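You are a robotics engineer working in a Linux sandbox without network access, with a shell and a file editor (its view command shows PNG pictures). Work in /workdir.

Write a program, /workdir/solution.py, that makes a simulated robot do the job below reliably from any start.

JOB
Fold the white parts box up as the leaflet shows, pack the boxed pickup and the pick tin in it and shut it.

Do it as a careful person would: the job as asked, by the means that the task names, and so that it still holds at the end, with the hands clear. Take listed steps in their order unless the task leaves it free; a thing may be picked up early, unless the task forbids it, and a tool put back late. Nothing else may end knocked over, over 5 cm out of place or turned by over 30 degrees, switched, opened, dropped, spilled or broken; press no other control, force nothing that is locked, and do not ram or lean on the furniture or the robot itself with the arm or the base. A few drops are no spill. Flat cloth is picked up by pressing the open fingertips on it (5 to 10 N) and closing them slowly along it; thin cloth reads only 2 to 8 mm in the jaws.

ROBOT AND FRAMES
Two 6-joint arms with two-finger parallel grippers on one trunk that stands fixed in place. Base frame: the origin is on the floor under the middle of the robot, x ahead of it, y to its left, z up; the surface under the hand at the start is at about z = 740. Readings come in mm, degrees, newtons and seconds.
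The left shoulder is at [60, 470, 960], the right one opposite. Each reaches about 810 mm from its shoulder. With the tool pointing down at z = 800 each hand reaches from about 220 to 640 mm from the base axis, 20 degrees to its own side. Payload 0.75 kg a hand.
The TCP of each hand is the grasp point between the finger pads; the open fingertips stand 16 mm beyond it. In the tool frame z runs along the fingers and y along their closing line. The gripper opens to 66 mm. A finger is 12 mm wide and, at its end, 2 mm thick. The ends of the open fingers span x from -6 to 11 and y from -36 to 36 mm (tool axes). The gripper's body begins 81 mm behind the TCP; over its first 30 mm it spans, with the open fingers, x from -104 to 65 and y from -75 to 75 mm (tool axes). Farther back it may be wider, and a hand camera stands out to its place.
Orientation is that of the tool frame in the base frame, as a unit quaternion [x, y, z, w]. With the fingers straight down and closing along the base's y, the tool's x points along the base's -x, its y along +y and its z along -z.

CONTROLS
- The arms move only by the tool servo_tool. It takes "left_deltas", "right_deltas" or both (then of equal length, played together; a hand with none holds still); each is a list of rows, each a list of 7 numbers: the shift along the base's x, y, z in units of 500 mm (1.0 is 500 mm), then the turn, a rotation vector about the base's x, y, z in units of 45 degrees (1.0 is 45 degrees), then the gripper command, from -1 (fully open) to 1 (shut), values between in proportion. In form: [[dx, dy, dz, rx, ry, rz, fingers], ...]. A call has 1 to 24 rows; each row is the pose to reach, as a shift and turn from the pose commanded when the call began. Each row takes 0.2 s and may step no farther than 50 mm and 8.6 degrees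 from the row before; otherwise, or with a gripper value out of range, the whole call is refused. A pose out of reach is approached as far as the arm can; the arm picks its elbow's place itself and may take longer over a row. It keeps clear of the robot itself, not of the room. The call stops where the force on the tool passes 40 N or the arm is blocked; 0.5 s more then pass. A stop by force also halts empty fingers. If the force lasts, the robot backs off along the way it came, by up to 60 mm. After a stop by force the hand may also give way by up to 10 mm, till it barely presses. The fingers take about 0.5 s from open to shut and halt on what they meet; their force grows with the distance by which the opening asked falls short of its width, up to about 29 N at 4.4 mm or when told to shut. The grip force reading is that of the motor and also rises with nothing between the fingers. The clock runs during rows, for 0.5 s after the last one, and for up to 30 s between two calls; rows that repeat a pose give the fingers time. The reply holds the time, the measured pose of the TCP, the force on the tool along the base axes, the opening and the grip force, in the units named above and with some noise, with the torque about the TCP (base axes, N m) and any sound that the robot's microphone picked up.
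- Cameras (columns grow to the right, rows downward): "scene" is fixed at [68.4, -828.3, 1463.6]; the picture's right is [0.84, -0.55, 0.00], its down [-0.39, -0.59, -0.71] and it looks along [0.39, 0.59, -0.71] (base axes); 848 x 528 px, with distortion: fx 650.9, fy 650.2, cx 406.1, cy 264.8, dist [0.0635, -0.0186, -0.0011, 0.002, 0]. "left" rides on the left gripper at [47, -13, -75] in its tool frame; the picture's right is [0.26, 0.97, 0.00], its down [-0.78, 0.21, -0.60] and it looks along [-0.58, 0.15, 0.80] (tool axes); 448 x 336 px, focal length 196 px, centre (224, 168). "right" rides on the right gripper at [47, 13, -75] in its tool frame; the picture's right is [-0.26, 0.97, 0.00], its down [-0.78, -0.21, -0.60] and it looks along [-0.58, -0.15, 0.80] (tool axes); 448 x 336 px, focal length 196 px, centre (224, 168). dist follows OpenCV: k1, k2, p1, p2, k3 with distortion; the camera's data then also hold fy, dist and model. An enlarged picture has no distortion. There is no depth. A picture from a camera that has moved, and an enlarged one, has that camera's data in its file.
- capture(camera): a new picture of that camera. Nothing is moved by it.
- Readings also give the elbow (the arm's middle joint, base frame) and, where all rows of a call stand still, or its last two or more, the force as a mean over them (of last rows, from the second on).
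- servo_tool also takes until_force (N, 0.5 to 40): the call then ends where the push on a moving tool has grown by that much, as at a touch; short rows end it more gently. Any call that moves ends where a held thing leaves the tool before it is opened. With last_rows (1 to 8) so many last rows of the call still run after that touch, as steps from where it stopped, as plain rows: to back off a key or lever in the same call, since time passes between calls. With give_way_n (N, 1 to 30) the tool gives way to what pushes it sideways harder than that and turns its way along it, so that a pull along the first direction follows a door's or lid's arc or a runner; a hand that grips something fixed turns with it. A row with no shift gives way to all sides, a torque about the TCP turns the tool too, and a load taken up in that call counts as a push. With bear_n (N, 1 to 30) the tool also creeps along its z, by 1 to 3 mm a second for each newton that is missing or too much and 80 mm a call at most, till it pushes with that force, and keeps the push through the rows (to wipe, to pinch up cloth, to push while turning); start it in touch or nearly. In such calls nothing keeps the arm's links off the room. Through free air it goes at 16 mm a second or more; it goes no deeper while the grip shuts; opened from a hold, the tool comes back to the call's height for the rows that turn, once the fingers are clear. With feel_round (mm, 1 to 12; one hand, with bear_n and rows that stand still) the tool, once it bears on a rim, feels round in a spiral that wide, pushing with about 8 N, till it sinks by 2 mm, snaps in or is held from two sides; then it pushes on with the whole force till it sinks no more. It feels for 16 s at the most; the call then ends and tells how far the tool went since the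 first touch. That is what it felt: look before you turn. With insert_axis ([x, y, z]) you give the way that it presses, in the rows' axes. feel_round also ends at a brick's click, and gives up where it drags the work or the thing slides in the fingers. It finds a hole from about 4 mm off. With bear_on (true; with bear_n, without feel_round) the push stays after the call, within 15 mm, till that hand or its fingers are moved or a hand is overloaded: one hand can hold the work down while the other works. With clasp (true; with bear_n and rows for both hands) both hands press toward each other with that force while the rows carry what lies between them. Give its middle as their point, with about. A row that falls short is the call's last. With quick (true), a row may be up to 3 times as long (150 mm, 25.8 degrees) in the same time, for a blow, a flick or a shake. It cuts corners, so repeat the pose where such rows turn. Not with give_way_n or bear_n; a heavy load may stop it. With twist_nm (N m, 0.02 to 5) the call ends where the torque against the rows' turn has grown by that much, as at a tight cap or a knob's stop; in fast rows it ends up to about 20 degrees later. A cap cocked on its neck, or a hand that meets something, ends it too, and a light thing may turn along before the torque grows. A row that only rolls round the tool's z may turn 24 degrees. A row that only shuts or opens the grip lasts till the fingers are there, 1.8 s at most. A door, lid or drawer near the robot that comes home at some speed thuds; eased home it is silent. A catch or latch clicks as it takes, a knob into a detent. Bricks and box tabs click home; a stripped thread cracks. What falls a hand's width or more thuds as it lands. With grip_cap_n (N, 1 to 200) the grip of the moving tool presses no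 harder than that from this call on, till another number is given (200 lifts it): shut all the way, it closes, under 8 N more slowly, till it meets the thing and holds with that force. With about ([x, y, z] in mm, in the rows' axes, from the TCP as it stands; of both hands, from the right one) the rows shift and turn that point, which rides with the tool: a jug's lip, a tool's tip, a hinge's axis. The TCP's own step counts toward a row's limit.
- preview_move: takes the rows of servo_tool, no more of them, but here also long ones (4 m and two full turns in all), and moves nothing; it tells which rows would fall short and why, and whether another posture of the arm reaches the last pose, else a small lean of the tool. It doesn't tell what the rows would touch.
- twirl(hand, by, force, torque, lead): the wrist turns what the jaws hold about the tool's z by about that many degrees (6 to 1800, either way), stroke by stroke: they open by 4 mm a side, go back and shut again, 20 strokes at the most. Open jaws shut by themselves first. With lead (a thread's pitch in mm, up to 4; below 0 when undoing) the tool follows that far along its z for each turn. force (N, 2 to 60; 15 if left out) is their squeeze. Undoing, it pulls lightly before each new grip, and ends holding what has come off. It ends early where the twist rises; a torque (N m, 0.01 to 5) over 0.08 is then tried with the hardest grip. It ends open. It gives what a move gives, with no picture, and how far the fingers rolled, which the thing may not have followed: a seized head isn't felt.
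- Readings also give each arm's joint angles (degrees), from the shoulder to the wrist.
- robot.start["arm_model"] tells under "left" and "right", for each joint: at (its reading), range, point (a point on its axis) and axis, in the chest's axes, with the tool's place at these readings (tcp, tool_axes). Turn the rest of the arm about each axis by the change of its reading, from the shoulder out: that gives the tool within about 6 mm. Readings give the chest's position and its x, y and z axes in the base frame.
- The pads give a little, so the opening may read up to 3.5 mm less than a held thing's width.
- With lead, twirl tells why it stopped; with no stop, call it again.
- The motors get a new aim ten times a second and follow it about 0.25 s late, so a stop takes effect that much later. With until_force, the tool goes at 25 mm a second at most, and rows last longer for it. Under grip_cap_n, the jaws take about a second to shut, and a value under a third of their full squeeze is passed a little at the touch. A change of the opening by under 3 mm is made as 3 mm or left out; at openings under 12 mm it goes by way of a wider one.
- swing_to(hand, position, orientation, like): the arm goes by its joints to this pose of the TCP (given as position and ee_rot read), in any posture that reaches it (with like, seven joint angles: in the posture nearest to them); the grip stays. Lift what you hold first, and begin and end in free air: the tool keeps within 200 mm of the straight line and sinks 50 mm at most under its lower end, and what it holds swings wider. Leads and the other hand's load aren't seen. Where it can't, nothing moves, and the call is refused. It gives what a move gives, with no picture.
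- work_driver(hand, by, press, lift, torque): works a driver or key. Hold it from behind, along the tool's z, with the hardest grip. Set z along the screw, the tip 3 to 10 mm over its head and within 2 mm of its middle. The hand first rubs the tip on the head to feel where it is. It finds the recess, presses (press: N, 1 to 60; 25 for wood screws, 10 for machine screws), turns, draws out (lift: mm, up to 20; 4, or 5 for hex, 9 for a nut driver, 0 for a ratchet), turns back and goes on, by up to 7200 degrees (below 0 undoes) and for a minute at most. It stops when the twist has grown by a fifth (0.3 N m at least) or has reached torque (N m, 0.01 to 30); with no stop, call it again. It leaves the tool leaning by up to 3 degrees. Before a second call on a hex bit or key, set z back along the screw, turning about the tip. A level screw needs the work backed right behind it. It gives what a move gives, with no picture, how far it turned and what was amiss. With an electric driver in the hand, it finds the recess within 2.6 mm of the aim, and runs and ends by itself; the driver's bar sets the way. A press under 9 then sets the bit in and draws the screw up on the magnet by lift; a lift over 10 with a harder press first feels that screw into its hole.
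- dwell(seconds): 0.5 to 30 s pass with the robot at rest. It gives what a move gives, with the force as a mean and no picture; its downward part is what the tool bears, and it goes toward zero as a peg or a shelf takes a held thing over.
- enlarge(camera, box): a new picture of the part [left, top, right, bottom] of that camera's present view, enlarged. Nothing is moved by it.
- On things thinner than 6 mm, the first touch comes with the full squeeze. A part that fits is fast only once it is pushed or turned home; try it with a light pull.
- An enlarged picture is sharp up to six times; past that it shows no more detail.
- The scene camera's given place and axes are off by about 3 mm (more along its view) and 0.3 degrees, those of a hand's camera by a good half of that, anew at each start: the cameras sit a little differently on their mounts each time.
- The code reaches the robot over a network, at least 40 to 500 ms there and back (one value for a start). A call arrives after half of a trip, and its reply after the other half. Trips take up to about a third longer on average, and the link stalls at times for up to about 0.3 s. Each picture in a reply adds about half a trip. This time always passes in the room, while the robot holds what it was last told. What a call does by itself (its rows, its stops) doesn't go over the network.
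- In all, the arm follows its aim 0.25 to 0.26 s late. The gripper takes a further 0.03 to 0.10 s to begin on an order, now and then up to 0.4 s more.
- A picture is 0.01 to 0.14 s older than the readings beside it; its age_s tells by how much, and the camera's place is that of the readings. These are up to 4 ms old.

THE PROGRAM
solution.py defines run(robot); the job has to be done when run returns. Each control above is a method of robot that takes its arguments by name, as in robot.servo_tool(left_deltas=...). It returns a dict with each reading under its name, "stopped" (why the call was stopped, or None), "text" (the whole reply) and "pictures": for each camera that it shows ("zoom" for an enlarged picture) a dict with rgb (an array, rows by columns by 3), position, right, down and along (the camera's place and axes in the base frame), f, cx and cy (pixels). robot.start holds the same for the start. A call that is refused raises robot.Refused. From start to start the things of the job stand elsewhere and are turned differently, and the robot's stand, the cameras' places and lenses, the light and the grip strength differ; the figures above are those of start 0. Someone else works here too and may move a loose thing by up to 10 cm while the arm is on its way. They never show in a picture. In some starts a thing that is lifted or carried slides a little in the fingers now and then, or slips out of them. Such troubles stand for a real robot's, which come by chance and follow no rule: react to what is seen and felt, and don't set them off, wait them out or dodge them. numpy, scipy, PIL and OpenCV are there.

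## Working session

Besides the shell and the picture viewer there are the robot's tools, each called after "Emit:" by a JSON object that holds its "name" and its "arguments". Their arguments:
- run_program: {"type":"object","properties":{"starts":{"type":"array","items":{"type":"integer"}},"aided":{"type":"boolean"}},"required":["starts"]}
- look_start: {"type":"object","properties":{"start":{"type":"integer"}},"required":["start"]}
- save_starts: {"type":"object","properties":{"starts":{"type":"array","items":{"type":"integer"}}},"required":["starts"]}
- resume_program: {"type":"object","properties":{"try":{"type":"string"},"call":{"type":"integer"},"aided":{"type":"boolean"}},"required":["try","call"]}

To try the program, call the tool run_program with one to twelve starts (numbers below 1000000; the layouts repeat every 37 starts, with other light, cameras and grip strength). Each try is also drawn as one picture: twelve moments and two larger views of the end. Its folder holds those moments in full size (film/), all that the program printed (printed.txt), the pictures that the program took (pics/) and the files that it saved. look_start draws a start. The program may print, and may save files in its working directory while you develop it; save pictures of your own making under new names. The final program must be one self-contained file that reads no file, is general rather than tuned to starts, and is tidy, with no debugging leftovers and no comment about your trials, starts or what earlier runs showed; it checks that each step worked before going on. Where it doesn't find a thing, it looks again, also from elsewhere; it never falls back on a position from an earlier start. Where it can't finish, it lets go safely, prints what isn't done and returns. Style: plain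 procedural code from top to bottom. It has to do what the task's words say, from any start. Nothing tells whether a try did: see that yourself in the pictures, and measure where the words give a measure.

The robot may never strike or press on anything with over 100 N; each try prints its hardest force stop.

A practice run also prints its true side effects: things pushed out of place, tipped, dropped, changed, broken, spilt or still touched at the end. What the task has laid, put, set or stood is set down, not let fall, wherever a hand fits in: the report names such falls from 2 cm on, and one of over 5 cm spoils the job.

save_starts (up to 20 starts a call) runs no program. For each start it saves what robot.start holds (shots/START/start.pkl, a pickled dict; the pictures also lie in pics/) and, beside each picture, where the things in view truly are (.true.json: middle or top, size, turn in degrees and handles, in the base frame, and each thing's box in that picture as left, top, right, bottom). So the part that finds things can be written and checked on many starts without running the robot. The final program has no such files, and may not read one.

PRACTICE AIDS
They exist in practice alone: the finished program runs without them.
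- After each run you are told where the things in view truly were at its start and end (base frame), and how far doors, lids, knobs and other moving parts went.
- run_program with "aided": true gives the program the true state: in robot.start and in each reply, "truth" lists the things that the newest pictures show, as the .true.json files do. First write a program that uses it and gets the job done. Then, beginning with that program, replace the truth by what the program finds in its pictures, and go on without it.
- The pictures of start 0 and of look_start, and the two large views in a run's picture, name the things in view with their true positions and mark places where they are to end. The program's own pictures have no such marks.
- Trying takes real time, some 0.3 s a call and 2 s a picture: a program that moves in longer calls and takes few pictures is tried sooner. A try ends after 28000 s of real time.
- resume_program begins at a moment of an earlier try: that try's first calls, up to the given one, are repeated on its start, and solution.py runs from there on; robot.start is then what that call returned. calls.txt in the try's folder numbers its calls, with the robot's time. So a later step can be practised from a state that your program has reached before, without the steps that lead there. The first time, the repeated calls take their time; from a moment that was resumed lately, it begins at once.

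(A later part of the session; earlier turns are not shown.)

```bash
cd /workdir; cat src/c_room.py src/d_move.py
```

```text
# ---------------------------------------------------------------- seeing the room

CELL = 3.
PLAN = np.stack(np.broadcast_arrays(np.arange(120, 780, CELL)[:, None], np.arange(-720, 600, CELL), BENCH), -1)


def cells(points):
    """Row and column in the plan of the bench."""
    index = np.round((np.asarray(points)[..., :2] - PLAN[0, 0, :2]) / CELL).astype(int)
    return tuple(np.moveaxis(np.clip(index, 0, np.array(PLAN.shape[:2]) - 1), -1, 0))


def disc(radius):
    return cv2.getStructuringElement(cv2.MORPH_ELLIPSE, (2 * radius + 1,) * 2)


def from_above(picture, image):
    return sample(cv2.GaussianBlur(np.float32(image), (0, 0), .7), np.clip(project(picture, PLAN), -9, 9999))


def onto_bench(eye, points, level=BENCH):
    """Where the rays from an eye through some points meet a level."""
    return eye + (points - eye) * (eye[2] - level) / (eye[2] - points[..., 2:])


def search(picture):
    """The likeliest places (x, y, turn) of the blank, as it is now folded, anywhere on the bench."""
    slope = np.array(np.gradient(cv2.GaussianBlur(from_above(picture, picture['grey']), (0, 0), 1)))
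    slope *= cv2.erode(from_above(picture, picture['free']), disc(1)) / np.maximum(np.linalg.norm(slope, axis=0), .02)
    eye, _, frames = view_of(picture, MEAN)
    place, _, out, _ = edge_points(eye, frames)
    shown = outlined(eye, frames)
    at = onto_bench(eye, place[shown], 0)
    normal = onto_bench(eye, (place + out)[shown], 0) - at
    normal /= np.maximum(np.linalg.norm(normal, axis=1), .1)[:, None]
    found = []
    for spin in range(-180, 180, 2):
        R, pattern = turn(0, 0, spin), np.zeros((2, 261, 261), np.float32)
        rows, columns = np.clip(np.round(at @ R.T / CELL).astype(int) + 130, 0, 260).T[:2]
        for k in (0, 1):
            np.add.at(pattern[k], (rows, columns), -normal @ R[k])
        score = sum(cv2.filter2D(slope[k], -1, pattern[k], borderType=cv2.BORDER_CONSTANT) for k in (0, 1))
        found.append((score.max(), *PLAN[np.unravel_index(score.argmax(), score.shape)][:2], spin))
    return [place[1:] for place in sorted(found, reverse=True)[:4]]


def covered_by(picture, bodies, margin):
    """The cells of the plan that some convex bodies (base frame) hide from a picture's camera."""
    mask = np.zeros(PLAN.shape[:2], np.uint8)
    for body in bodies:
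        cv2.fillConvexPoly(mask, cv2.convexHull(np.int32(cells(onto_bench(camera_pose(picture)[0], body))[::-1]).T), 1)
    return cv2.dilate(mask, disc(int(margin / CELL))) > 0


def panel_corners():
    origin, axes = box_pose()
    return [origin + (np.c_[PANELS[name][3], np.zeros(len(PANELS[name][3]))] @ R.T + shift) @ axes.T
            for name, (R, shift) in panel_frames(MEAN[3:17]).items()]


def distance_from(mask):
    return CELL * cv2.distanceTransform(np.uint8(~mask), cv2.DIST_L2, 5)


def map_room(picture):
    """Note the bench's front edge, how much bare bench each place has round it, and where the leaflet stands."""
    rgb, visible = from_above(picture, picture['rgb']), from_above(picture, picture['free']) > .99
    own = covered_by(picture, panel_corners() + [item_corners(item, PLACES[item]) for item in PLACES], 12)
    middle = (np.abs(PLAN[..., :2] - [440, -50]) < [110, 380]).all(2)
    rgb = (rgb + 5) / (np.median(rgb[middle & visible & ~own], axis=0) + 5)
    shade = rgb.mean(2)
    smooth = np.linalg.norm(np.gradient(np.log(cv2.GaussianBlur(shade, (0, 0), .8))), axis=0) < .035
    plain = cv2.morphologyEx(np.uint8(visible & smooth & (np.ptp(rgb, axis=2) < .12 * shade) & ~own), cv2.MORPH_OPEN, disc(2))
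    count, labels = cv2.connectedComponents(plain, connectivity=4)
    patches = [labels == k for k in range(1, count)]
    patches = [patch for patch in patches if patch.sum() > 300 and .75 < np.median(shade[patch]) < 1.13]
    bare = np.any([patch for patch in patches if PLAN[patch][:, 0].max() > 330 and PLAN[patch][:, 0].min() < 520], axis=0)
    NOW['edge'] = PLAN[np.argmax(bare.sum(1) > 25), 0, 0] - 2 * CELL
    NOW['room'] = distance_from(~(bare | own & (PLAN[..., 0] > NOW['edge'])))
    bright = np.uint8(~np.any(patches, axis=0) & ~own & (shade > .9) & (PLAN[..., 0] > 480))
    bright = cv2.morphologyEx(cv2.morphologyEx(bright, cv2.MORPH_CLOSE, disc(2)), cv2.MORPH_OPEN, disc(6))
    behind = np.zeros_like(bright)
    for outline in cv2.findContours(bright, cv2.RETR_EXTERNAL, cv2.CHAIN_APPROX_SIMPLE)[0]:
        if cv2.contourArea(outline) > 1000:
            cv2.fillConvexPoly(behind, cv2.convexHull(outline), 1)
    NOW['leaflet'] = np.minimum(distance_from(behind > 0), 999) - distance_from(behind == 0)
    show_room(picture, bare, behind > 0)  # DEV


# ---------------------------------------------------------------- seeing the things to pack

ITEMS = {       # colour channel, height, width in the jaws, outline
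    'pickup': (2, 21., 45., [(47.5 * a, 22.5 * b) for a in (1, -1) for b in (1, -1)]),
    'tin': (0, 19., 50., [(25 * cos(a), 25 * sin(a)) for a in range(0, 360, 12)])}
PLACES = {}     # x, y, turn and the height of what it stands on, base frame
COMPASS = np.array([(cos(a), sin(a)) for a in range(0, 360, 8)])


def item_corners(item, place):
    _, height, _, outline = ITEMS[item]
    return np.array([(*at, z) for at in outline for z in (0, height)]) @ turn(0, 0, place[2]).T + place[[0, 1, 3]]


def coloured(picture, channel):
    """Mask of the blue (2) or red (0) pixels, whatever the colour of the light."""
    rgb = cv2.GaussianBlur(np.float32(picture['rgb']), (0, 0), .7)
    light = np.median(rgb[picture['grey'] > .45], axis=0)
    rgb *= 128 / light
    own, green, other = rgb[..., channel], rgb[..., 1], rgb[..., 2 - channel]
    mask = (own - np.maximum(green, other) > 5 + .14 * own) & (green - other < (1.2 if channel else .45) * (own - green))
    return cv2.morphologyEx(np.uint8(mask), cv2.MORPH_CLOSE, disc(2))


def fit_item(picture, item, outline):
    """The place at which an item fills an outline of pixels, and the mean miss in mm; None if it cannot."""
    eye, R = camera_pose(picture)
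    height = ITEMS[item][1]
    ray = R @ [*((outline.mean(0) - [picture['cx'], picture['cy']]) / picture['f']), 1]
    if ray[2] > -.2:
        return None
    middle = onto_bench(eye, eye + ray, BENCH + height)
    origin, axes = box_pose()
    level = BENCH + 2 * HALF_CARD * (np.abs((middle - origin) @ axes)[:2] < 80).all()
    scale = (middle - eye) @ R[:, 2] / picture['f']
    reach = outline @ COMPASS.T
    clear = sample(picture['open'], (outline[reach.argmax(0)] + 3 * COMPASS)[None])[0] > .99

    def misses(x):
        model = project(picture, item_corners(item, np.r_[x[:3], level])) @ COMPASS.T
        return np.r_[((model.max(0) + x[3] - reach.max(0)) * scale)[clear], 2 * x[3]]

    if clear.mean() < .55:
        return None
    fit = min((least_squares(misses, [*middle[:2], spin, 0], loss='soft_l1', max_nfev=25)
               for spin in ((0, 60, 120) if item == 'pickup' else (0,))), key=lambda fit: fit.cost)
    return np.r_[fit.x[:3], level], np.abs(fit.fun).mean()


def see_item(picture, item):
    """Find an item in a picture and note its place."""
    outlines = cv2.findContours(coloured(picture, ITEMS[item][0]), cv2.RETR_EXTERNAL, cv2.CHAIN_APPROX_NONE)[0]
    hulls = [cv2.convexHull(outline) for outline in outlines]
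    fits = [fit_item(picture, item, np.float64(hull[:, 0])) for hull in hulls if cv2.contourArea(hull) > 120]
    fits = [fit for fit in fits if fit and fit[1] < 2.2 and fit[0][0] > 200 and abs(fit[0][1]) < 450]
    show_item(picture, item, fits)  # DEV
    if fits:
        PLACES[item] = min(fits, key=lambda fit: fit[1])[0]
    return bool(fits)


# ---------------------------------------------------------------- moving the soft arms
# Each joint is a spring with dry friction. A plan is a list of true joint angles, joint torques
# to bear on the work and openings; the command leads the plan by what spring and friction take.

STIFFNESS = np.radians([64, 240, 227, 20, 37, 10])     # N m a degree
DOWN = turn(0, 180, 0)
FULL = 66.
NO_PUSH = np.zeros(3)
ARMS = {}


def joints(hand):
    """True joint angles by the last readings."""
    return inverse(hand, *read_pose(NOW['reply'], hand)) + MEAN[ERRORS[hand][:6]]


def opening(hand):
    return NOW['reply'][hand + '_gripper_width']


def tip_of(gap=0, finger=0):
    """Tool coordinates of the inner edge of one fingertip (+1 or -1), or of the middle (0)."""
    return np.array([2.5, finger * gap / 2, 16])


def tool_in_box(hand, tip):
    """Where a point of the tool is, and the tool's axes, in the box frame."""
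    (p, R), (origin, axes) = forward(hand, joints(hand))[:2], box_pose()
    return (p + R @ tip - origin) @ axes, axes.T @ R


def sag_and_friction(hand, q, torque):
    """Degrees that the joints hang back under the arm's weight, and that their friction takes."""
    points = forward(hand, q)[3]
    elbow, wrist = (points[2:4] - SHOULDER[hand]) @ [cos(q[0]), sin(q[0]), 0]
    weight = np.array([0, .016 * wrist, .012 * (wrist - elbow), 0, 0, 0])
    load = np.abs(weight - torque) * [0, 1, 1, 0, 0, 0]
    return weight * .12, np.array([.09, .12, .1, .1, .2, .2]) + .1 * load


def adopt(hand):
    """Go on from where the arm is."""
    ARMS[hand].update(q=joints(hand), torque=np.zeros(6), way=np.zeros(6))


def settle(hand):
    """At the start and after a stop, the robot's own command is what keeps the arm where it is."""
    q = inverse(hand, *read_pose(NOW['reply'], hand))
    ARMS[hand]['command'] = forward(hand, q - sag_and_friction(hand, q, 0)[0] - ARMS[hand]['sag'])[:2]
    adopt(hand)


def solve(hand, point, R, tip):
    """Joint angles that put a point of the tool at a point of the box frame; None if there are none."""
    origin, axes = box_pose()
    q = inverse(hand, origin + axes @ (point - R @ tip), axes @ R)
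    return q if q is not None and (q > JOINT_LOW).all() and (q < JOINT_HIGH).all() else None


def step_at(hand, point, R, tip, gap, push=NO_PUSH, twist=NO_PUSH):
    """One step of a plan; push (N) and twist (N m) are what the tool puts on the work there."""
    q = solve(hand, np.asarray(point, float), R, tip)
    if q is None:
        raise Failed(f'the {hand} hand cannot reach its work')
    p, tool, joint_axes, points = forward(hand, q)
    axes = box_pose()[1]
    torque = np.cross(joint_axes, p + tool @ tip - points) @ (axes @ push) / 1000 + joint_axes @ (axes @ twist)
    return q, torque, gap


def line(hand, point, R, tip, gap, push=NO_PUSH, pace=10., after=None, least=1):
    """Plan a straight move of a point of the tool, at pace mm a row."""
    q, torque, _ = after[-1] if after else (ARMS[hand]['q'], ARMS[hand]['torque'], None)
    (p, R0), (origin, axes) = forward(hand, q)[:2], box_pose()
    start, R0 = (p + R0 @ tip - origin) @ axes, axes.T @ R0
    spin = turn_of(R @ R0.T)
    last = step_at(hand, point, R, tip, gap, np.asarray(push, float))
    count = int(np.ceil(max(1, least, np.linalg.norm(point - start) / pace, np.linalg.norm(spin) / 6,
                            np.abs((last[1] - torque) / STIFFNESS).max() / 1.5)))
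    plan = list(after or [])
    for part in np.arange(1, count + 1) / count:
        q = step_at(hand, start + part * (point - start), turn(part * spin) @ R0, tip, gap)[0]
        plan.append((q, torque + part * (last[1] - torque), gap))
    return plan


def through(hand, poses, pace=7.):
    """Plan a move through poses (point, R, tip, gap, push), with the opening changing evenly on the way."""
    plan, before = [], ARMS[hand]['gap']
    for point, R, tip, gap, push in poses:
        done = len(plan)
        plan = line(hand, point, R, tip, gap, push, pace=pace, after=plan, least=abs(gap - before) / pace)
        gaps = np.linspace(before, gap, len(plan) - done + 1)[1:]
        plan[done:], before = [(q, torque, gap) for (q, torque, _), gap in zip(plan[done:], gaps)], gap
    return plan


def arc(hand, goal, gap, after=None):
    """Plan a move by the joints through free air."""
    q = after[-1][0] if after else ARMS[hand]['q']
    count = int(np.ceil(max(1, np.abs((goal - q) / [4, 4, 5, 7, 7, 7]).max())))
    return list(after or []) + [(q + part * (goal - q), np.zeros(6), gap) for part in np.arange(1, count + 1) / count]


def rows_of(hand, plan):
    """Commanded poses for a plan, in small enough steps; the quicker fingers get theirs a row later."""
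    arm, rows = ARMS[hand], []
    p0, R0 = arm['command']
    for q, torque, gap in plan:
        arm['way'] = np.clip(arm['way'] + (q - arm['q'] + (torque - arm['torque']) / STIFFNESS) / .15, -1, 1)
        sag, friction = sag_and_friction(hand, q, torque)
        lead = torque / STIFFNESS + friction * arm['way'] - sag - arm['sag']
        p, R = forward(hand, q - MEAN[ERRORS[hand][:6]] + lead)[:2]
        spin = turn_of(R @ R0.T)
        count = int(max(np.linalg.norm(p - p0) / 49, np.linalg.norm(spin) / 8.5)) + 1
        rows += [(p0 + part * (p - p0), turn(part * spin) @ R0, arm['gap']) for part in np.arange(1, count + 1) / count]
        p0, R0 = p, R
        arm.update(q=q, torque=torque, gap=gap)
    return rows + [(p0, R0, arm['gap'])]


def play(plans, **limits):
    """Play the hands' plans together; False if the robot stopped them."""
    rows = {hand: rows_of(hand, plan) for hand, plan in plans.items()}
    count = max(map(len, rows.values()))
    for first in range(0, count, 24):
        deltas = {}
        for hand, own in rows.items():
            p0, R0 = ARMS[hand]['command']
            part = (own + own[-1:] * count)[first:min(first + 24, count)]
            deltas[hand + '_deltas'] = [[*map(float, (p - p0) / 500), *map(float, turn_of(R @ R0.T) / 45),
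                                         float(1 - 2 * gap / FULL)] for p, R, gap in part]
            ARMS[hand]['command'] = part[-1][:2]
        NOW['reply'] = NOW['robot'].servo_tool(**deltas, **limits)
        note(NOW['reply'])  # DEV
        NOW['clicks'] += NOW['reply']['text'].count('click')
        if NOW['reply']['stopped'] or 'out of reach' in NOW['reply']['text']:
            for hand in rows:
                settle(hand)
            return False
    return True


def follow(hand, poses, pace=7., **limits):
    """Move through poses one call at a time, going on where a panel slips off a finger."""
    slipped = False
    for pose in poses:
        for _ in range(3):
            if play({hand: through(hand, [pose], pace)}, **limits):
                if slipped:
                    learn_sag(hand)
                slipped = False
                break
            if 'left the tool' not in str(NOW['reply']['stopped']):
                raise Failed(f'the {hand} hand was stopped')
            slipped = True
        rep('    .', hand, pose[2])  # DEV


def learn_sag(hand):
    """In free air, put the miss of the last move down to the arm's sag."""
    arm = ARMS[hand]
    miss = joints(hand) - arm['q']
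    if np.abs(miss + arm['sag']).max() > 5:
        arm['sag'] = np.zeros(6)
        settle(hand)
    else:
        arm.update(sag=arm['sag'] + miss, q=arm['q'] + miss)


def start_up(robot):
    NOW.update(robot=robot, reply=robot.start, mount={}, clicks=0)
    for hand in HANDS:
        (p, R), (eye, axes) = read_pose(robot.start, hand), camera_axes(robot.start['pictures'][hand])
        NOW['mount'][hand] = ((eye - p) @ R, R.T @ axes)
        ARMS[hand] = dict(sag=np.zeros(6), gap=opening(hand))
        settle(hand)
    NOW['overview'] = prepare(robot.start['pictures']['scene'], 'scene')
```

```bash
cd /workdir; cat src/e_plan.py
```

```text
# ---------------------------------------------------------------- choosing poses

ROBOT_PLATE = (178., 850.)      # the robot's own base plate reaches to this x and this z
HAND_SHAPE = np.array(          # balls round the gripper, tool frame: x, y, z, radius
    [(0, y, z, 24) for y in (-54, -27, 0, 27, 54) for z in (-100, -125)]
    + [(0, 0, z, 38) for z in (-140, -170, -200)]
    + [(-85, 0, -110, 32), (-85, 0, -135, 32), (-50, 0, -130, 22), (50, 0, -80, 26)], float)
FRONTWARD = np.array([0., 1., 0.])
SIDEWAYS = [(abs(sideways) / 3, (finger, sideways)) for finger in (1, -1) for sideways in range(-30, 31, 10)]


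def leaning(out, finger, lean=0., sideways=0.):
    """Tool axes that close along out, with one finger away from it and the hand leaning toward it."""
    upright = np.array([np.cross(finger * out, UP), -finger * out, -UP]).T
    return turn(lean * np.cross(UP, out)) @ turn(sideways * out) @ upright


def hand_balls(hand, q, gap):
    """Middles (base frame) and radii of balls round the hand and forearm, then round the fingers."""
    p, R, _, points = forward(hand, q)
    fingers = [(0, side * (gap / 2 + .2 * back), 16 - back, 4 + .3 * back) for side in (1, -1) for back in (10, 35, 60)]
    shape = np.vstack([HAND_SHAPE, fingers])
    forearm = np.linspace(points[3], points[2], 7)[1:]
    return np.vstack([forearm, p + shape[:, :3] @ R.T]), np.r_[np.full(6, 34.), shape[:, 3]]


def card_distance(points, frames):
    """Distance of points of the box frame from the nearest panel."""
    nearest = np.full(len(points), np.inf)
    for name, (R, shift) in frames.items():
        own, poly = (points - shift) @ R, np.array(PANELS[name][3])
        beside = np.maximum(np.maximum(poly.min(0) - own[:, :2], own[:, :2] - poly.max(0)), 0)
        nearest = np.minimum(nearest, np.sqrt((beside ** 2).sum(1) + own[:, 2] ** 2))
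    return nearest


def clearance(hand, q, gap, frames):
    """How far a hand keeps from the other, the robot's plate, the card and the leaflet, which leans back."""
    balls, radii = hand_balls(hand, q, gap)
    other = HANDS[hand == 'left']
    others, other_radii = hand_balls(other, ARMS[other]['q'], ARMS[other]['gap'])
    apart = (np.linalg.norm(balls[:, None] - others, axis=2) - radii[:, None] - other_radii).min() - 10
    as_read = hand_balls(hand, q - MEAN[ERRORS[hand][:6]], gap)[0]
    plate = np.linalg.norm(np.maximum(np.minimum(balls, as_read)[:, [0, 2]] - ROBOT_PLATE, 0), axis=1)
    body = in_box(balls[:-6])
    card = np.minimum(card_distance(body, frames), body[:, 2]) - radii[:-6]
    leaflet = np.maximum(NOW['leaflet'][cells(balls)] + .25 * (balls[:, 2] - BENCH), balls[:, 2] - BENCH - 280)
    return min(apart, (plate - radii).min(), card.min() + 5, (leaflet - radii).min())


def ease(hand, q, gap, frames):
    """How far a pose keeps from the joints' limits and from all around it, roughly in mm."""
    if q is None:
        return -99.
    limits = min(2 * (67 - q[1]), q[2] - 28, q[4] - 10, 2 * (122 - q[4]), 110 - abs(q[3]), 172 - abs(q[5]))
    return limits if limits < 0 else min(limits, clearance(hand, q, gap, frames))


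def easiest(hand, options, poses_of, frames=None):
    """Of (cost, option) pairs, the margin and option whose poses (point, R, tip, gap) are easiest for the arm."""
    frames, best = frames or panel_frames(MEAN[3:17]), (-np.inf, -99., None)
    for cost, option in sorted(options, key=lambda pair: pair[0]):
        if 25 - cost > best[0]:
            margin = min(25, *(ease(hand, solve(hand, *pose[:3]), pose[3], frames) for pose in poses_of(option)))
            score = margin - cost - 100 * (margin < 0)
            best = max(best, (score, margin, option), key=lambda entry: entry[0])
    return best[1:]


def choose(hand, options, poses_of, frames=None):
    margin, option = easiest(hand, options, poses_of, frames)
    log(f'  choose {hand} margin {margin:.0f}', option if len(str(option)) < 30 else '')  # DEV
    if margin < 0:
        raise Failed(f'the {hand} hand has no room for its work')
    return option


def homeward(hand, point):
    return unit((in_box(SHOULDER[hand]) - point) * [1, 1, 0])


def postures(hand, point, yaws=range(-180, 180, 30)):
    """Tool axes, with a cost, that point down or lean back toward the hand's own shoulder."""
    axis = np.cross(UP, homeward(hand, point))
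    return [(lean / 6 + abs(off) / 30 + abs(yaw) / 180, turn(lean * turn(0, 0, off) @ axis) @ turn(0, 0, yaw) @ DOWN)
            for lean in (0, 12, 24, 36, 48) for off in ((0, -35, 35) if lean else (0,)) for yaw in yaws]


# ---------------------------------------------------------------- getting about

def above(hand, point, R, tip, height):
    """The point at some height over another, drawn in toward the shoulder as far as the arm needs."""
    for back in range(0, 200, 10):
        top = np.r_[point[:2], max(point[2], height)] + back * homeward(hand, point)
        q = solve(hand, top, R, tip)
        if q is not None and q[2] > 24:
            return top
    raise Failed(f'the {hand} hand cannot get over its work')


def rise(hand, height):
    """Plan a move straight up, if the fingertips are lower than a height."""
    point, R = tool_in_box(hand, tip_of())
    if ARMS[hand]['torque'].any():
        adopt(hand)
    if point[2] > height - 10:
        return []
    return line(hand, above(hand, point, R, tip_of(), height), R, tip_of(), ARMS[hand]['gap'], pace=25)


def flight(hand, goal, gap, height):
    """Plan the lowest clear way to the joint angles that goal gives for a height."""
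    frames, ways = panel_frames(MEAN[3:17]), []
    for extra in (0, 40, 80, 130, 190):
        start = rise(hand, height + extra)
        plan = arc(hand, goal(height + extra), gap, start)
        ways.append((min(clearance(hand, q, gap, frames) for q, _, _ in plan[len(start):]), plan))
        if ways[-1][0] > 3:
            break
    if len(ways) > 1: log('  flight', hand, [round(w[0]) for w in ways])  # DEV
    return max(ways, key=lambda way: way[0])[1]


def glide(hand, plan):
    if not play({hand: plan}):
        raise Failed(f'the {hand} hand was stopped on its way')
    learn_sag(hand)


def fly(hand, point, R, tip, gap, height=95., check=False):
    """Go to a pose in free air, over anything lower than a height; check has the hand look before it sinks."""
    glide(hand, flight(hand, lambda height: solve(hand, above(hand, point, R, tip, height), R, tip), gap, height))
    if check:
        watch(hand)
    top = above(hand, point, R, tip, min(height, point[2] + 50))
    plan = line(hand, top, R, tip, gap, pace=25) if tool_in_box(hand, tip)[0][2] > top[2] + 10 else []
    if np.linalg.norm(tool_in_box(hand, tip)[0] - point) > 5 or plan:
        glide(hand, line(hand, point, R, tip, gap, pace=20, after=plan))


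def choose_parking(hand):
    """Turn the resting arm as far outward as it takes to clear the scene camera's view of the bench."""
    eye, scored = camera_pose(NOW['overview'])[0], []
    for outward in range(0, 121, 20):
        spin = turn(0, 0, outward * np.sign(SHOULDER[hand][1]))
        q = inverse(hand, SHOULDER[hand] + spin @ [240, 0, -10], spin @ DOWN)
        p, _, _, points = forward(hand, q)
        arm = np.vstack([np.linspace(a, b, 8) for a, b in zip(points[1:4], [points[2], points[3], p])])
        inside = ([300, 500] - np.abs(onto_bench(eye, arm)[:, :2] - [430, -30])).min(1)
        scored.append((inside.clip(0, 100).sum() + outward, outward, q))
    ARMS[hand]['parked'] = min(scored)[2]


def park(*hands, height=110.):
    for hand in hands:
        if np.abs(ARMS[hand]['q'] - ARMS[hand]['parked']).max() > 6:
            glide(hand, flight(hand, lambda _: ARMS[hand]['parked'], FULL, height))


def lowest_tip(R):
    """The corner of the closed fingertips that meets a level face first."""
    return tip_of() - np.clip(R[2] * [40, 14, 0], [-6, -2, 0], [6, 2, 0])


def touch_down(hand, point, R, tip, gap, force, check=True):
    """Set a point of the tool on the work from above and press on it."""
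    fly(hand, point + 16 * UP, R, tip, gap, check=check)
    glide(hand, line(hand, point + 6 * UP, R, tip, gap, pace=4))
    plan = line(hand, point, R, tip, gap, pace=3)
    if not play({hand: line(hand, point, R, tip, gap, push=-force * UP, after=plan)}):
        raise Failed(f'the {hand} hand was stopped as it pressed')


def holds(hand, spots):
    """Ways to press on some spots of the blank, given best first, with the hand leaning to its own side."""
    origin, axes = box_pose()
    return [(4 * rank + abs(lean - 24) / 6 + abs(yaw) / 180,
             (np.r_[spot, 2 * HALF_CARD], turn(0, 0, yaw) @ turn(0, way * lean, 0) @ DOWN))
            for rank, spot in enumerate(spots) if (origin + axes[:, :2] @ spot)[0] > NOW['edge'] + 20
            for yaw in range(-180, 180, 20) for lean in (12, 24, 36, 45) for way in (1, -1)
            if way * sin(yaw + MEAN[2]) * SHOULDER[hand][1] > 250]


def hold_down(hand, spots):
    """Hold the blank on the bench with both fingertips of the open hand."""
    if not ARMS[hand]['torque'].any():
        park(HANDS[hand == 'left'])
        point, R = choose(hand, holds(hand, spots), lambda option: [(*option, tip_of(), FULL)])
        touch_down(hand, point, R, lowest_tip(R), FULL, 15)


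def lift_off(*hands):
    """Take the pressure off first, so that nothing is dragged, then rise."""
    plans = {}
    for hand in hands:
        point, R = tool_in_box(hand, tip_of())
        plans[hand] = line(hand, point + 2 * UP, R, tip_of(), ARMS[hand]['gap'])
        plans[hand] = line(hand, point + 12 * UP, R, tip_of(), ARMS[hand]['gap'], after=plans[hand])
    play(plans)


# ---------------------------------------------------------------- looking

def close_up():
    origin, axes = box_pose()
    return photo('scene', origin + axes @ [0, -70, 0], 230)


def watch(hand):
    """Make sure, from where the hand is, that the blank is where it was."""
    before = MEAN[PLACE].copy()
    if not (look([photo(hand)], 2) or look([close_up()], 6)) or np.abs(MEAN[PLACE] - before).max() > 14:
        raise Failed('the box is not where it was')


def view_from(hand, point, yaw=0., lean=0.):
    """A picture from the hand, held about so with its fingertips at a point; None if it cannot get there."""
    options = [(cost + abs(turn_of(R @ DOWN.T)[2] - yaw) / 10 + abs(np.degrees(np.arccos(-R[2, 2])) - lean) / 2, R)
               for cost, R in postures(hand, point)]
    margin, R = easiest(hand, options, lambda R: [(point, R, tip_of(), FULL)])
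    if margin > 0:
        fly(hand, point, R, tip_of(), FULL)
        return photo(hand)


def views(*spots):
    """Pictures of the bench: the scene camera's, then the hands' from high over some spots (hand, x, y)."""
    park(*HANDS)
    yield photo('scene')
    for hand, x, y in spots:
        picture = view_from(hand, in_box([x, y, BENCH + 230]))
        if picture:
            yield picture
        park(hand)


def find_blank(moved=8., unsure=None):
    """Look for the blank where it should be, then all over the bench."""
    if moved and look([close_up()], moved, unsure):
        return
    for picture in views(('right', 380, -200), ('left', 380, 50), ('right', 380, -350)):
        for place in search(picture):
            expect(PLACE, place, [30, 30, 5])
            if look([picture], 1, unsure):
                look([close_up()], 3)
                return
    raise Failed('the box is nowhere to be seen')


def measure(hand, **unsure):
    """See where some creases have come to rest; each is given as (least, likeliest, most)."""
    for crease, (_, likeliest, _) in unsure.items():
        MEAN[FOLD[crease]] = likeliest
    unsure = {crease: (least, most) for crease, (least, _, most) in unsure.items()}
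    if not look([close_up(), photo(hand)], 6, unsure):
        find_blank(0, unsure)


def calibrate(hand):
    """Find the arm's joint and camera errors from views of the flat blank."""
    side, seen = (1 if hand == 'left' else -1), 0
    for height, v, lean, yaw in ((170, 90, 12, 0), (70, 70, 0, 60), (70, 70, 12, -60), (70, 50, 36, 0), (70, 90, 24, 30)):
        spots = [np.array([u, side * (v + more), height]) for more in (0, 70, 140) for u in (-30., 40.)]
        picture = next(filter(None, (view_from(hand, spot, side * yaw, lean) for spot in spots)), None)
        seen += bool(picture) and look([picture])
    park(hand)
    if seen < 3:
        raise Failed(f'the {hand} hand cannot see the blank')
```

```bash
cd /workdir; cat src/f_fold.py
```

```text
# ---------------------------------------------------------------- sliding the blank

def slide(goal):
    """Press closed fingertips on the blank and slide it toward a place (x, y, turn); turning takes both hands."""
    shift, spin = np.r_[goal[:2] - MEAN[:2], 0] @ turn(0, 0, MEAN[2]), np.clip(goal[2] - MEAN[2], -35, 35)
    front = [(0, 110), (0, 165), (55, 110), (55, 165)] if angle('front') + angle('top') < 2 else []
    empty = not any(packed(item) for item in PLACES)

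    def grip(hand, spots):
        return easiest(hand, holds(hand, spots), lambda option: [
            (point, option[1], tip_of(), 0) for point in (option[0], turn(0, 0, spin) @ option[0] + shift)])

    grips = {'left': grip('left', front + [(0, 20), (35, 20)] * empty), 'right': grip('right', [(0, -210), (0, -160), (35, -210)])}
    if abs(spin) < 2.5 or min(margin for margin, _ in grips.values()) < 3:
        spin = 0.
        grips = {'right': grip('right', [(0, -20), (35, -20)] * empty + [(0, -160), (0, -210)])}
        if grips['right'][0] < 3:
            grips = {'left': grip('left', [(0, -20), (35, -20)] * empty + front)}
    log('  slide', MEAN[:3], goal, {hand: round(grip[0]) for hand, grip in grips.items()})  # DEV
    count, plans = int(max(2, (np.linalg.norm(shift) + 4 * abs(spin)) / 8)), {}
    for hand, (margin, hold) in grips.items():
        if margin < 0:
            raise Failed('no hand can slide the box')
        touch_down(hand, *hold, lowest_tip(hold[1]), 0, 9)
    for hand, (_, (point, R)) in grips.items():
        path = [turn(0, 0, part * spin) @ point + part * shift for part in np.linspace(0, 1, count + 1)]
        plans[hand] = [step_at(hand, b, R, lowest_tip(R), 0, 4 * unit(b - a) - 9 * UP) for a, b in zip(path, path[1:])]
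        plans[hand].append(step_at(hand, path[-1], R, lowest_tip(R), 0, -9 * UP))
    play(plans)
    lift_off(*grips)
    MEAN[PLACE] = goal[0], goal[1], MEAN[2] + spin


def work_x(panel=''):
    """The floor's x for work on a panel: well on the bench, and for the far ones well off the leaflet."""
    room = NOW['leaflet'][cells([(540, y) for y in range(-280, 80, 20)])].min() if panel.startswith('far') else 99
    return max(392 - np.clip(50 - room, 0, 36), NOW['edge'] + 98)


def bring_to(y, panel=''):
    """Slide the blank, square to the bench, to where a panel is in reach."""
    goal = np.array([work_x(panel), y, 0])
    for _ in range(7):
        if (np.abs(goal - MEAN[PLACE]) < [10, 15, 4]).all():
            return
        let_go()
        slide(goal)
        park(*HANDS)
        find_blank()
    raise Failed('the box does not slide to its place')


# ---------------------------------------------------------------- folding with one hand
# One fingertip presses on the card inside a crease. The other takes the panel by its cut edge,
# and the hand rolls about the first. Card springs back to about 0.6 of a fold, so it takes a
# few bites, and the last one folds the panel far over.

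PINCHES = {     # crease: a point on it, the way out from it, the panel's width
    'far side': ((86.5, -15), (1, 0), 51.7), 'near side': ((-86.5, -15), (-1, 0), 51.7),
    'far wing': ((82.5, -222), (1, 0), 44.), 'near wing': ((-82.5, -222), (-1, 0), 44.),
    'flap': ((0, -287), (0, -1), 44.7), 'top': ((0, 132.5), (0, 1), 56.8)}


def bite(hand, crease, fold, overfold):
    """Roll up a panel that stands at the angle fold, a high one to overfold; gives where it should come to rest."""
    hinge, out, width = PINCHES[crease]
    out = np.r_[out, 0.]
    reach, depth = width * cos(fold) + HALF_CARD * sin(fold), max(0, width * sin(fold) - 3)
    spare = 5 if fold < 55 else 9
    inset = np.clip(FULL - spare - reach, 5, 8 if fold < 10 else 45)
    most = min(42, np.degrees(np.arctan2(27, inset)))
    anchor = np.r_[hinge, 2 * HALF_CARD] - inset * out
    gap = min(FULL, inset + reach + spare)

    def sticking(roll):
        """The panel's angle while its edge stays on the finger where it was taken."""
        return roll + np.degrees(np.arcsin(min(.95, (depth + inset * sin(roll)) / width)))

    def span(roll, fold):
        """The opening at which the outer finger holds the panel at an angle."""
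        if fold - roll < 90:
            return width * cos(fold - roll) + HALF_CARD * sin(fold - roll) + inset * cos(roll) - 3 * sin(roll)
        return (HALF_CARD + inset * sin(fold) + 3.3 * cos(fold)) / sin(fold - roll)

    def pose(option, roll, gap):
        finger, sideways = option
        tip = tip_of(gap, finger) + [6 * finger * np.sign(sideways), 0, 0]
        return anchor, leaning(out, finger, -roll, sideways), tip, gap

    def steps(stages, squeeze):
        return {hand: [step_at(hand, *pose(option, roll, gap)[:3], max(0, gap - squeeze), -17 * UP) for roll, gap in stages]}

    rolling = [(roll, span(roll, sticking(roll))) for roll in np.linspace(3, most, 9)]
    while -width * cos(overfold) > inset - 2 + (width * sin(overfold) - HALF_CARD) * sin(most) / cos(most):
        overfold -= 1
    closing = [(most, gap) for gap in np.linspace(rolling[-1][1], span(most, overfold), 9)[1:]] if fold > 32 else []
    option = choose(hand, SIDEWAYS, lambda option: [pose(option, *stage) for stage in [(0, gap)] + rolling[2::2] + closing[-1:]])
    tilt = -2.8 if fold < 4 else 0
    touch_down(hand, *pose(option, tilt, gap), 17)
    rep(f'bite {crease} {fold:.0f}', hand, pose(option, 0, gap)[2])  # DEV
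    if not closing:
        play(steps([(tilt, inset + reach)], FULL), grip_cap_n=8.5)
        log(f'  gripped {opening(hand)} expected {inset + reach:.1f}')  # DEV
        play(steps(rolling, FULL))
    elif play(steps([(0, inset + reach)] + rolling, 2), grip_cap_n=10):
        play(steps(closing, 2), grip_cap_n=18)
    rep(f'done inset {inset:.0f}', hand, pose(option, 0, opening(hand))[2])  # DEV
    gap = min(FULL, opening(hand) + 2)
    anchor, R = tool_in_box(hand, pose(option, 0, gap)[2])
    plan = [step_at(hand, anchor, R, pose(option, 0, gap)[2], gap, -5 * UP)
            for gap in np.linspace(gap, FULL, 2 + int((FULL - gap) / 7))[1:]]
    tip = pose(option, 0, FULL)[2]
    plan = line(hand, anchor + 3 * UP, R, tip, FULL, after=plan + plan[-1:])
    away = above(hand, anchor - 45 * R[:, 2] + 45 * UP, R, tip, 0)
    play({hand: line(hand, away, R, tip, FULL, pace=20, after=plan)})
    return max(fold, .6 * (overfold if closing else sticking(most)) - 6)


def fold_up(hand, crease, goal, overfold, y):
    """Bite after bite, till the panel rests at the goal's angle or higher."""
    for _ in range(8):
        if angle(crease) >= goal:
            return
        bring_to(y, crease)
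        fold = angle(crease)
        rest = bite(hand, crease, fold, overfold)
        ears = {ear: (-26, angle(ear), 4) for ear in carried_by(crease)[1:] if rest > 60}
        measure(hand, **{crease: (max(fold - 15, -2), rest, rest + 14)}, **ears)
    raise Failed(f'the {crease} does not stay up')


def curl_inner_wall():
    """Two bites bend the inner wall up far enough for a fingertip to get under it."""
    for _ in range(5):
        fold = angle('top') + angle('inner')
        if fold >= 13:
            return
        bring_to(FRONT_WORK)
        bite('left', 'top', fold, 100)
        expect(FOLD['top'], 4 if fold < 4 else 9, .5)
        measure('left', inner=(-10, angle('top'), 30))
    raise Failed('the inner wall does not come up')


# ---------------------------------------------------------------- folding with both hands

def press_side(hand, side):
    """Closed fingertips press a standing side wall far over, so that it springs back to upright."""
    s = 1 if side == 'far' else -1
    inward = np.array([-s, 0, 0.])

    def pose(R, fold, force):
        along, across = sin(fold) * UP - cos(fold) * inward, sin(fold) * inward + cos(fold) * UP
        return np.array([s * 86.5, -15, HALF_CARD]) + 43 * along - HALF_CARD * across, R, tip_of(), 0, force * across

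    start = min(52, angle(side + ' side') - 18)
    options = [(abs(lean) / 3 + abs(back) / 3, turn(lean, 0, 0) @ turn(0, back, 0) @ turn(0, 0, yaw) @ DOWN)
               for lean in (0, 12, 24) for back in (0, -12) for yaw in (90, -90)]
    R = choose(hand, options, lambda R: [pose(R, fold, 0)[:4] for fold in (start, 170)])
    fly(hand, *pose(R, start, 0)[:4], check=True)
    play({hand: through(hand, [pose(R, *stage) for stage in ((70, 0), (90, .5), (110, 1.5), (130, 2.5), (145, 4))])})
    for stage in ((152, 6), (158, 9), (162, 12), (165, 15), (168, 18), (171, 21)):
        free = play({hand: through(hand, [pose(R, *stage)])})
        rep(f'press {side} {stage}', hand)  # DEV
        if not free or tool_in_box(hand, tip_of())[0][2] < 24:
            break
    play({hand: through(hand, [pose(R, *stage) for stage in ((150, 2), (130, 1), (110, 0), (90, 0), (65, 0))])})
    play({hand: rise(hand, 95)})
    measure(hand, **{side + ' side': (68, 88, 96)}, **{f'{side} {end} ear': (-28, -20, 2) for end in ('front', 'back')})


def fold_ear(hand, side, end):
    """Low down, the outer finger sweeps an ear in; then the inner one pinches it flat to the side wall."""
    s, e = (1 if side == 'far' else -1), (1 if end == 'front' else -1)
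    inward, onward = np.array([-s, 0, 0.]), np.array([0, e, 0.])
    ear = f'{side} {end} ear'

    def pose(option, outer, fold, gap, force=0.):
        """One finger's corner on the ear's outer face; the inner one has the other outside the wall."""
        finger, lean = option
        along, across = sin(fold) * inward + cos(fold) * onward, cos(fold) * inward - sin(fold) * onward
        point = np.array([s * 86.5, e * 79, 9.5 + 15 * sin(lean)]) + 44 * along - HALF_CARD * across
        gap += 0 if outer else 44 * sin(fold)
        R = leaning(inward, finger, -4 if outer else 4, s * e * lean)
        tip = tip_of(gap, finger if outer else -finger) - [6 * np.sign(onward @ R[:, 0]), 0, 0]
        return point, R, tip, gap, force * across

    sweep = [(True, min(angle(ear), 0) - 24, 44), (True, 0, 36, .5)] + [(True, fold, 30, 1.2) for fold in range(20, 101, 20)]
    sweep += [(True, fold, 30) for fold in (80, 55, 30)]
    pinch = [(False, max(angle(ear), 50) - 25, 17)] + [(False, fold, 9, 1) for fold in (60, 80, 100)]
    pinch += [(False, 120, 6), (False, 140, 4), (False, 158, 2), (False, 175, 0), (False, 176, 0), (False, 177, 0)]
    pinch += [(False, 150, 8), (False, 120, 12), (False, 95, 14), (False, 70, 15)]
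    stroke = sweep if angle(ear) < 42 else pinch
    options = [(abs(lean - 20) / 2, (finger, lean)) for finger in (1, -1) for lean in (12, 20, 28)]
    option = choose(hand, options, lambda option: [pose(option, *stage)[:4] for stage in stroke[::3]])
    fly(hand, *pose(option, *stroke[0])[:4], height=80, check=True)
    for first in range(1, len(stroke), 3):
        for _ in range(2):
            if play({hand: through(hand, [pose(option, *stage) for stage in stroke[first:first + 3]])}, grip_cap_n=15):
                break
            if first > 6:
                break
        rep(ear, hand, pose(option, *stroke[first:first + 3][-1])[2])  # DEV
    play({hand: rise(hand, 95)})
    wall = {side + ' side': (76, angle(side + ' side'), 92)}
    measure(hand, **wall, **{ear: (-24, 53, 70) if stroke is sweep else (30, 95, 104)})


def on_inner_wall(option, folds, along, force=0., off=0.):
    """One fingertip on the inner wall's outer face, some way along from its crease; the other backs the front wall."""
    finger, sideways = option
    axes, shift = panel_frames(np.r_[folds, np.zeros(11)])['inner']
    point = axes @ [0, 139.5 + along, -HALF_CARD] + shift + off * FRONTWARD
    across, up = 83.1 - point[1], point[2] - 14
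    if sum(folds) < 165:
        lean, gap = np.interp(folds[0], [0, 60], [42, 55]), np.interp(folds[0], [15, 75], [0, FULL])
    else:
        lean, gap = np.clip(np.degrees(np.arctan2(up, across)), 0, 55), min(FULL, np.hypot(up, across))
    return point, leaning(FRONTWARD, finger, lean, sideways), tip_of(gap, finger), gap, force * axes[:, 2]


def stroke_front(hand, stages):
    option = choose(hand, SIDEWAYS, lambda option: [on_inner_wall(option, *stage)[:4] for stage in stages[::3]],
                    frames_with(front=90, top=90, inner=90))
    fly(hand, *on_inner_wall(option, *stages[0])[:4], check=True)
    follow(hand, [on_inner_wall(option, *stage) for stage in stages[1:]], grip_cap_n=200)
    return option


def raise_front(hand):
    """A fingertip under the curled inner wall raises the front wall, which springs back part of the way."""
    now = angle('front'), angle('top'), angle('inner')
    stages = [((front, now[1] + 10, now[2] + 16), 36, 1.2) for front in (15, 30, 45, 60, 75, 85) if front > now[0]]
    stroke_front(hand, [(now, 36, 0, 32), (now, 36, .5, 8)] + stages + [((65, *now[1:]), 36), ((40, *now[1:]), 36)])
    play({hand: rise(hand, 120)})
    measure(hand, front=(0, 42, 66), inner=(now[2] - 10, now[2] + 4, now[2] + 30))


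def roll_front(hand):
    """Push close to the inner wall's crease, so that the narrow top gives first; ease off, so that the ears
    spring clear; then roll the inner wall over them, pinch the double wall and drag its tabs into their slots."""
    front, top, inner = now = angle('front'), angle('top'), angle('inner')
    if top + inner < 85:
        stages = [(now, 5, 0, 25), (now, 5, .5, 5)] + [((fold, top + 3, inner + 3), 6, 2) for fold in (60, 75, 88) if fold > front]
        stages += [((90, fold, inner + 12), 7.5, force) for fold, force in ((top + 6, 6), (30, 11), (48, 12), (56, 14))]
        stages += [((82, 30, inner + 4), 10), ((80, 32, inner + 4), 21), ((86, 42, 32), 22, 2), ((87, 60, 32), 23, 3)]
    else:
        stages = [((88, 50, 30), 30, 0, off) for off in (65, 35, 15, 0)]
    stages += [((87, 78, 32), 26, 3), ((88, 86, 38), 34, 2), ((90, 84, 52), 43), ((90, 86, 64), 44)]
    stages += [((90, 80, 81), 44), ((90, 66, 104), 44), ((90, 58, 121), 44)]
    finger, sideways = stroke_front(hand, stages)
    point, R = np.array([0, 78.5, 13]), leaning(FRONTWARD, finger, 0, sideways)
    for _ in range(4):
        play({hand: line(hand, point, R, tip_of(), 0, least=10)})
        rep('pinch', hand)  # DEV
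        if opening(hand) < 9:
            break
    for down, force, squeeze in ((0, 8, 18), (2, 14, 18), (4, 16, 14), (6, 14, 10)):
        play({hand: line(hand, point - down * UP, R, tip_of(), 0, -force * UP, least=5)}, grip_cap_n=squeeze)
        fine('drag')  # DEV
    play({hand: line(hand, point - 6 * UP, R, tip_of(), 30, -6 * UP, least=3)})
    play({hand: rise(hand, 95)})
    fine('up')  # DEV


def lock_front(hand):
    """Press the top of the double wall square, and on till both of its tabs have clicked into their slots."""
    for u in (0, 47, -47):
        point = np.array([u, 76.5, 55.])
        R = choose(hand, postures(hand, point, (-90, 90)), lambda R: [(point, R, tip_of(), 0)])
        touch_down(hand, point, R, lowest_tip(R), 0, 3)
        follow(hand, [(point, R, lowest_tip(R), 0, -force * UP) for force in (10, 18)])
        lift_off(hand)
        if NOW['clicks'] != 1:
            break
    return NOW['clicks'] >= 2
```

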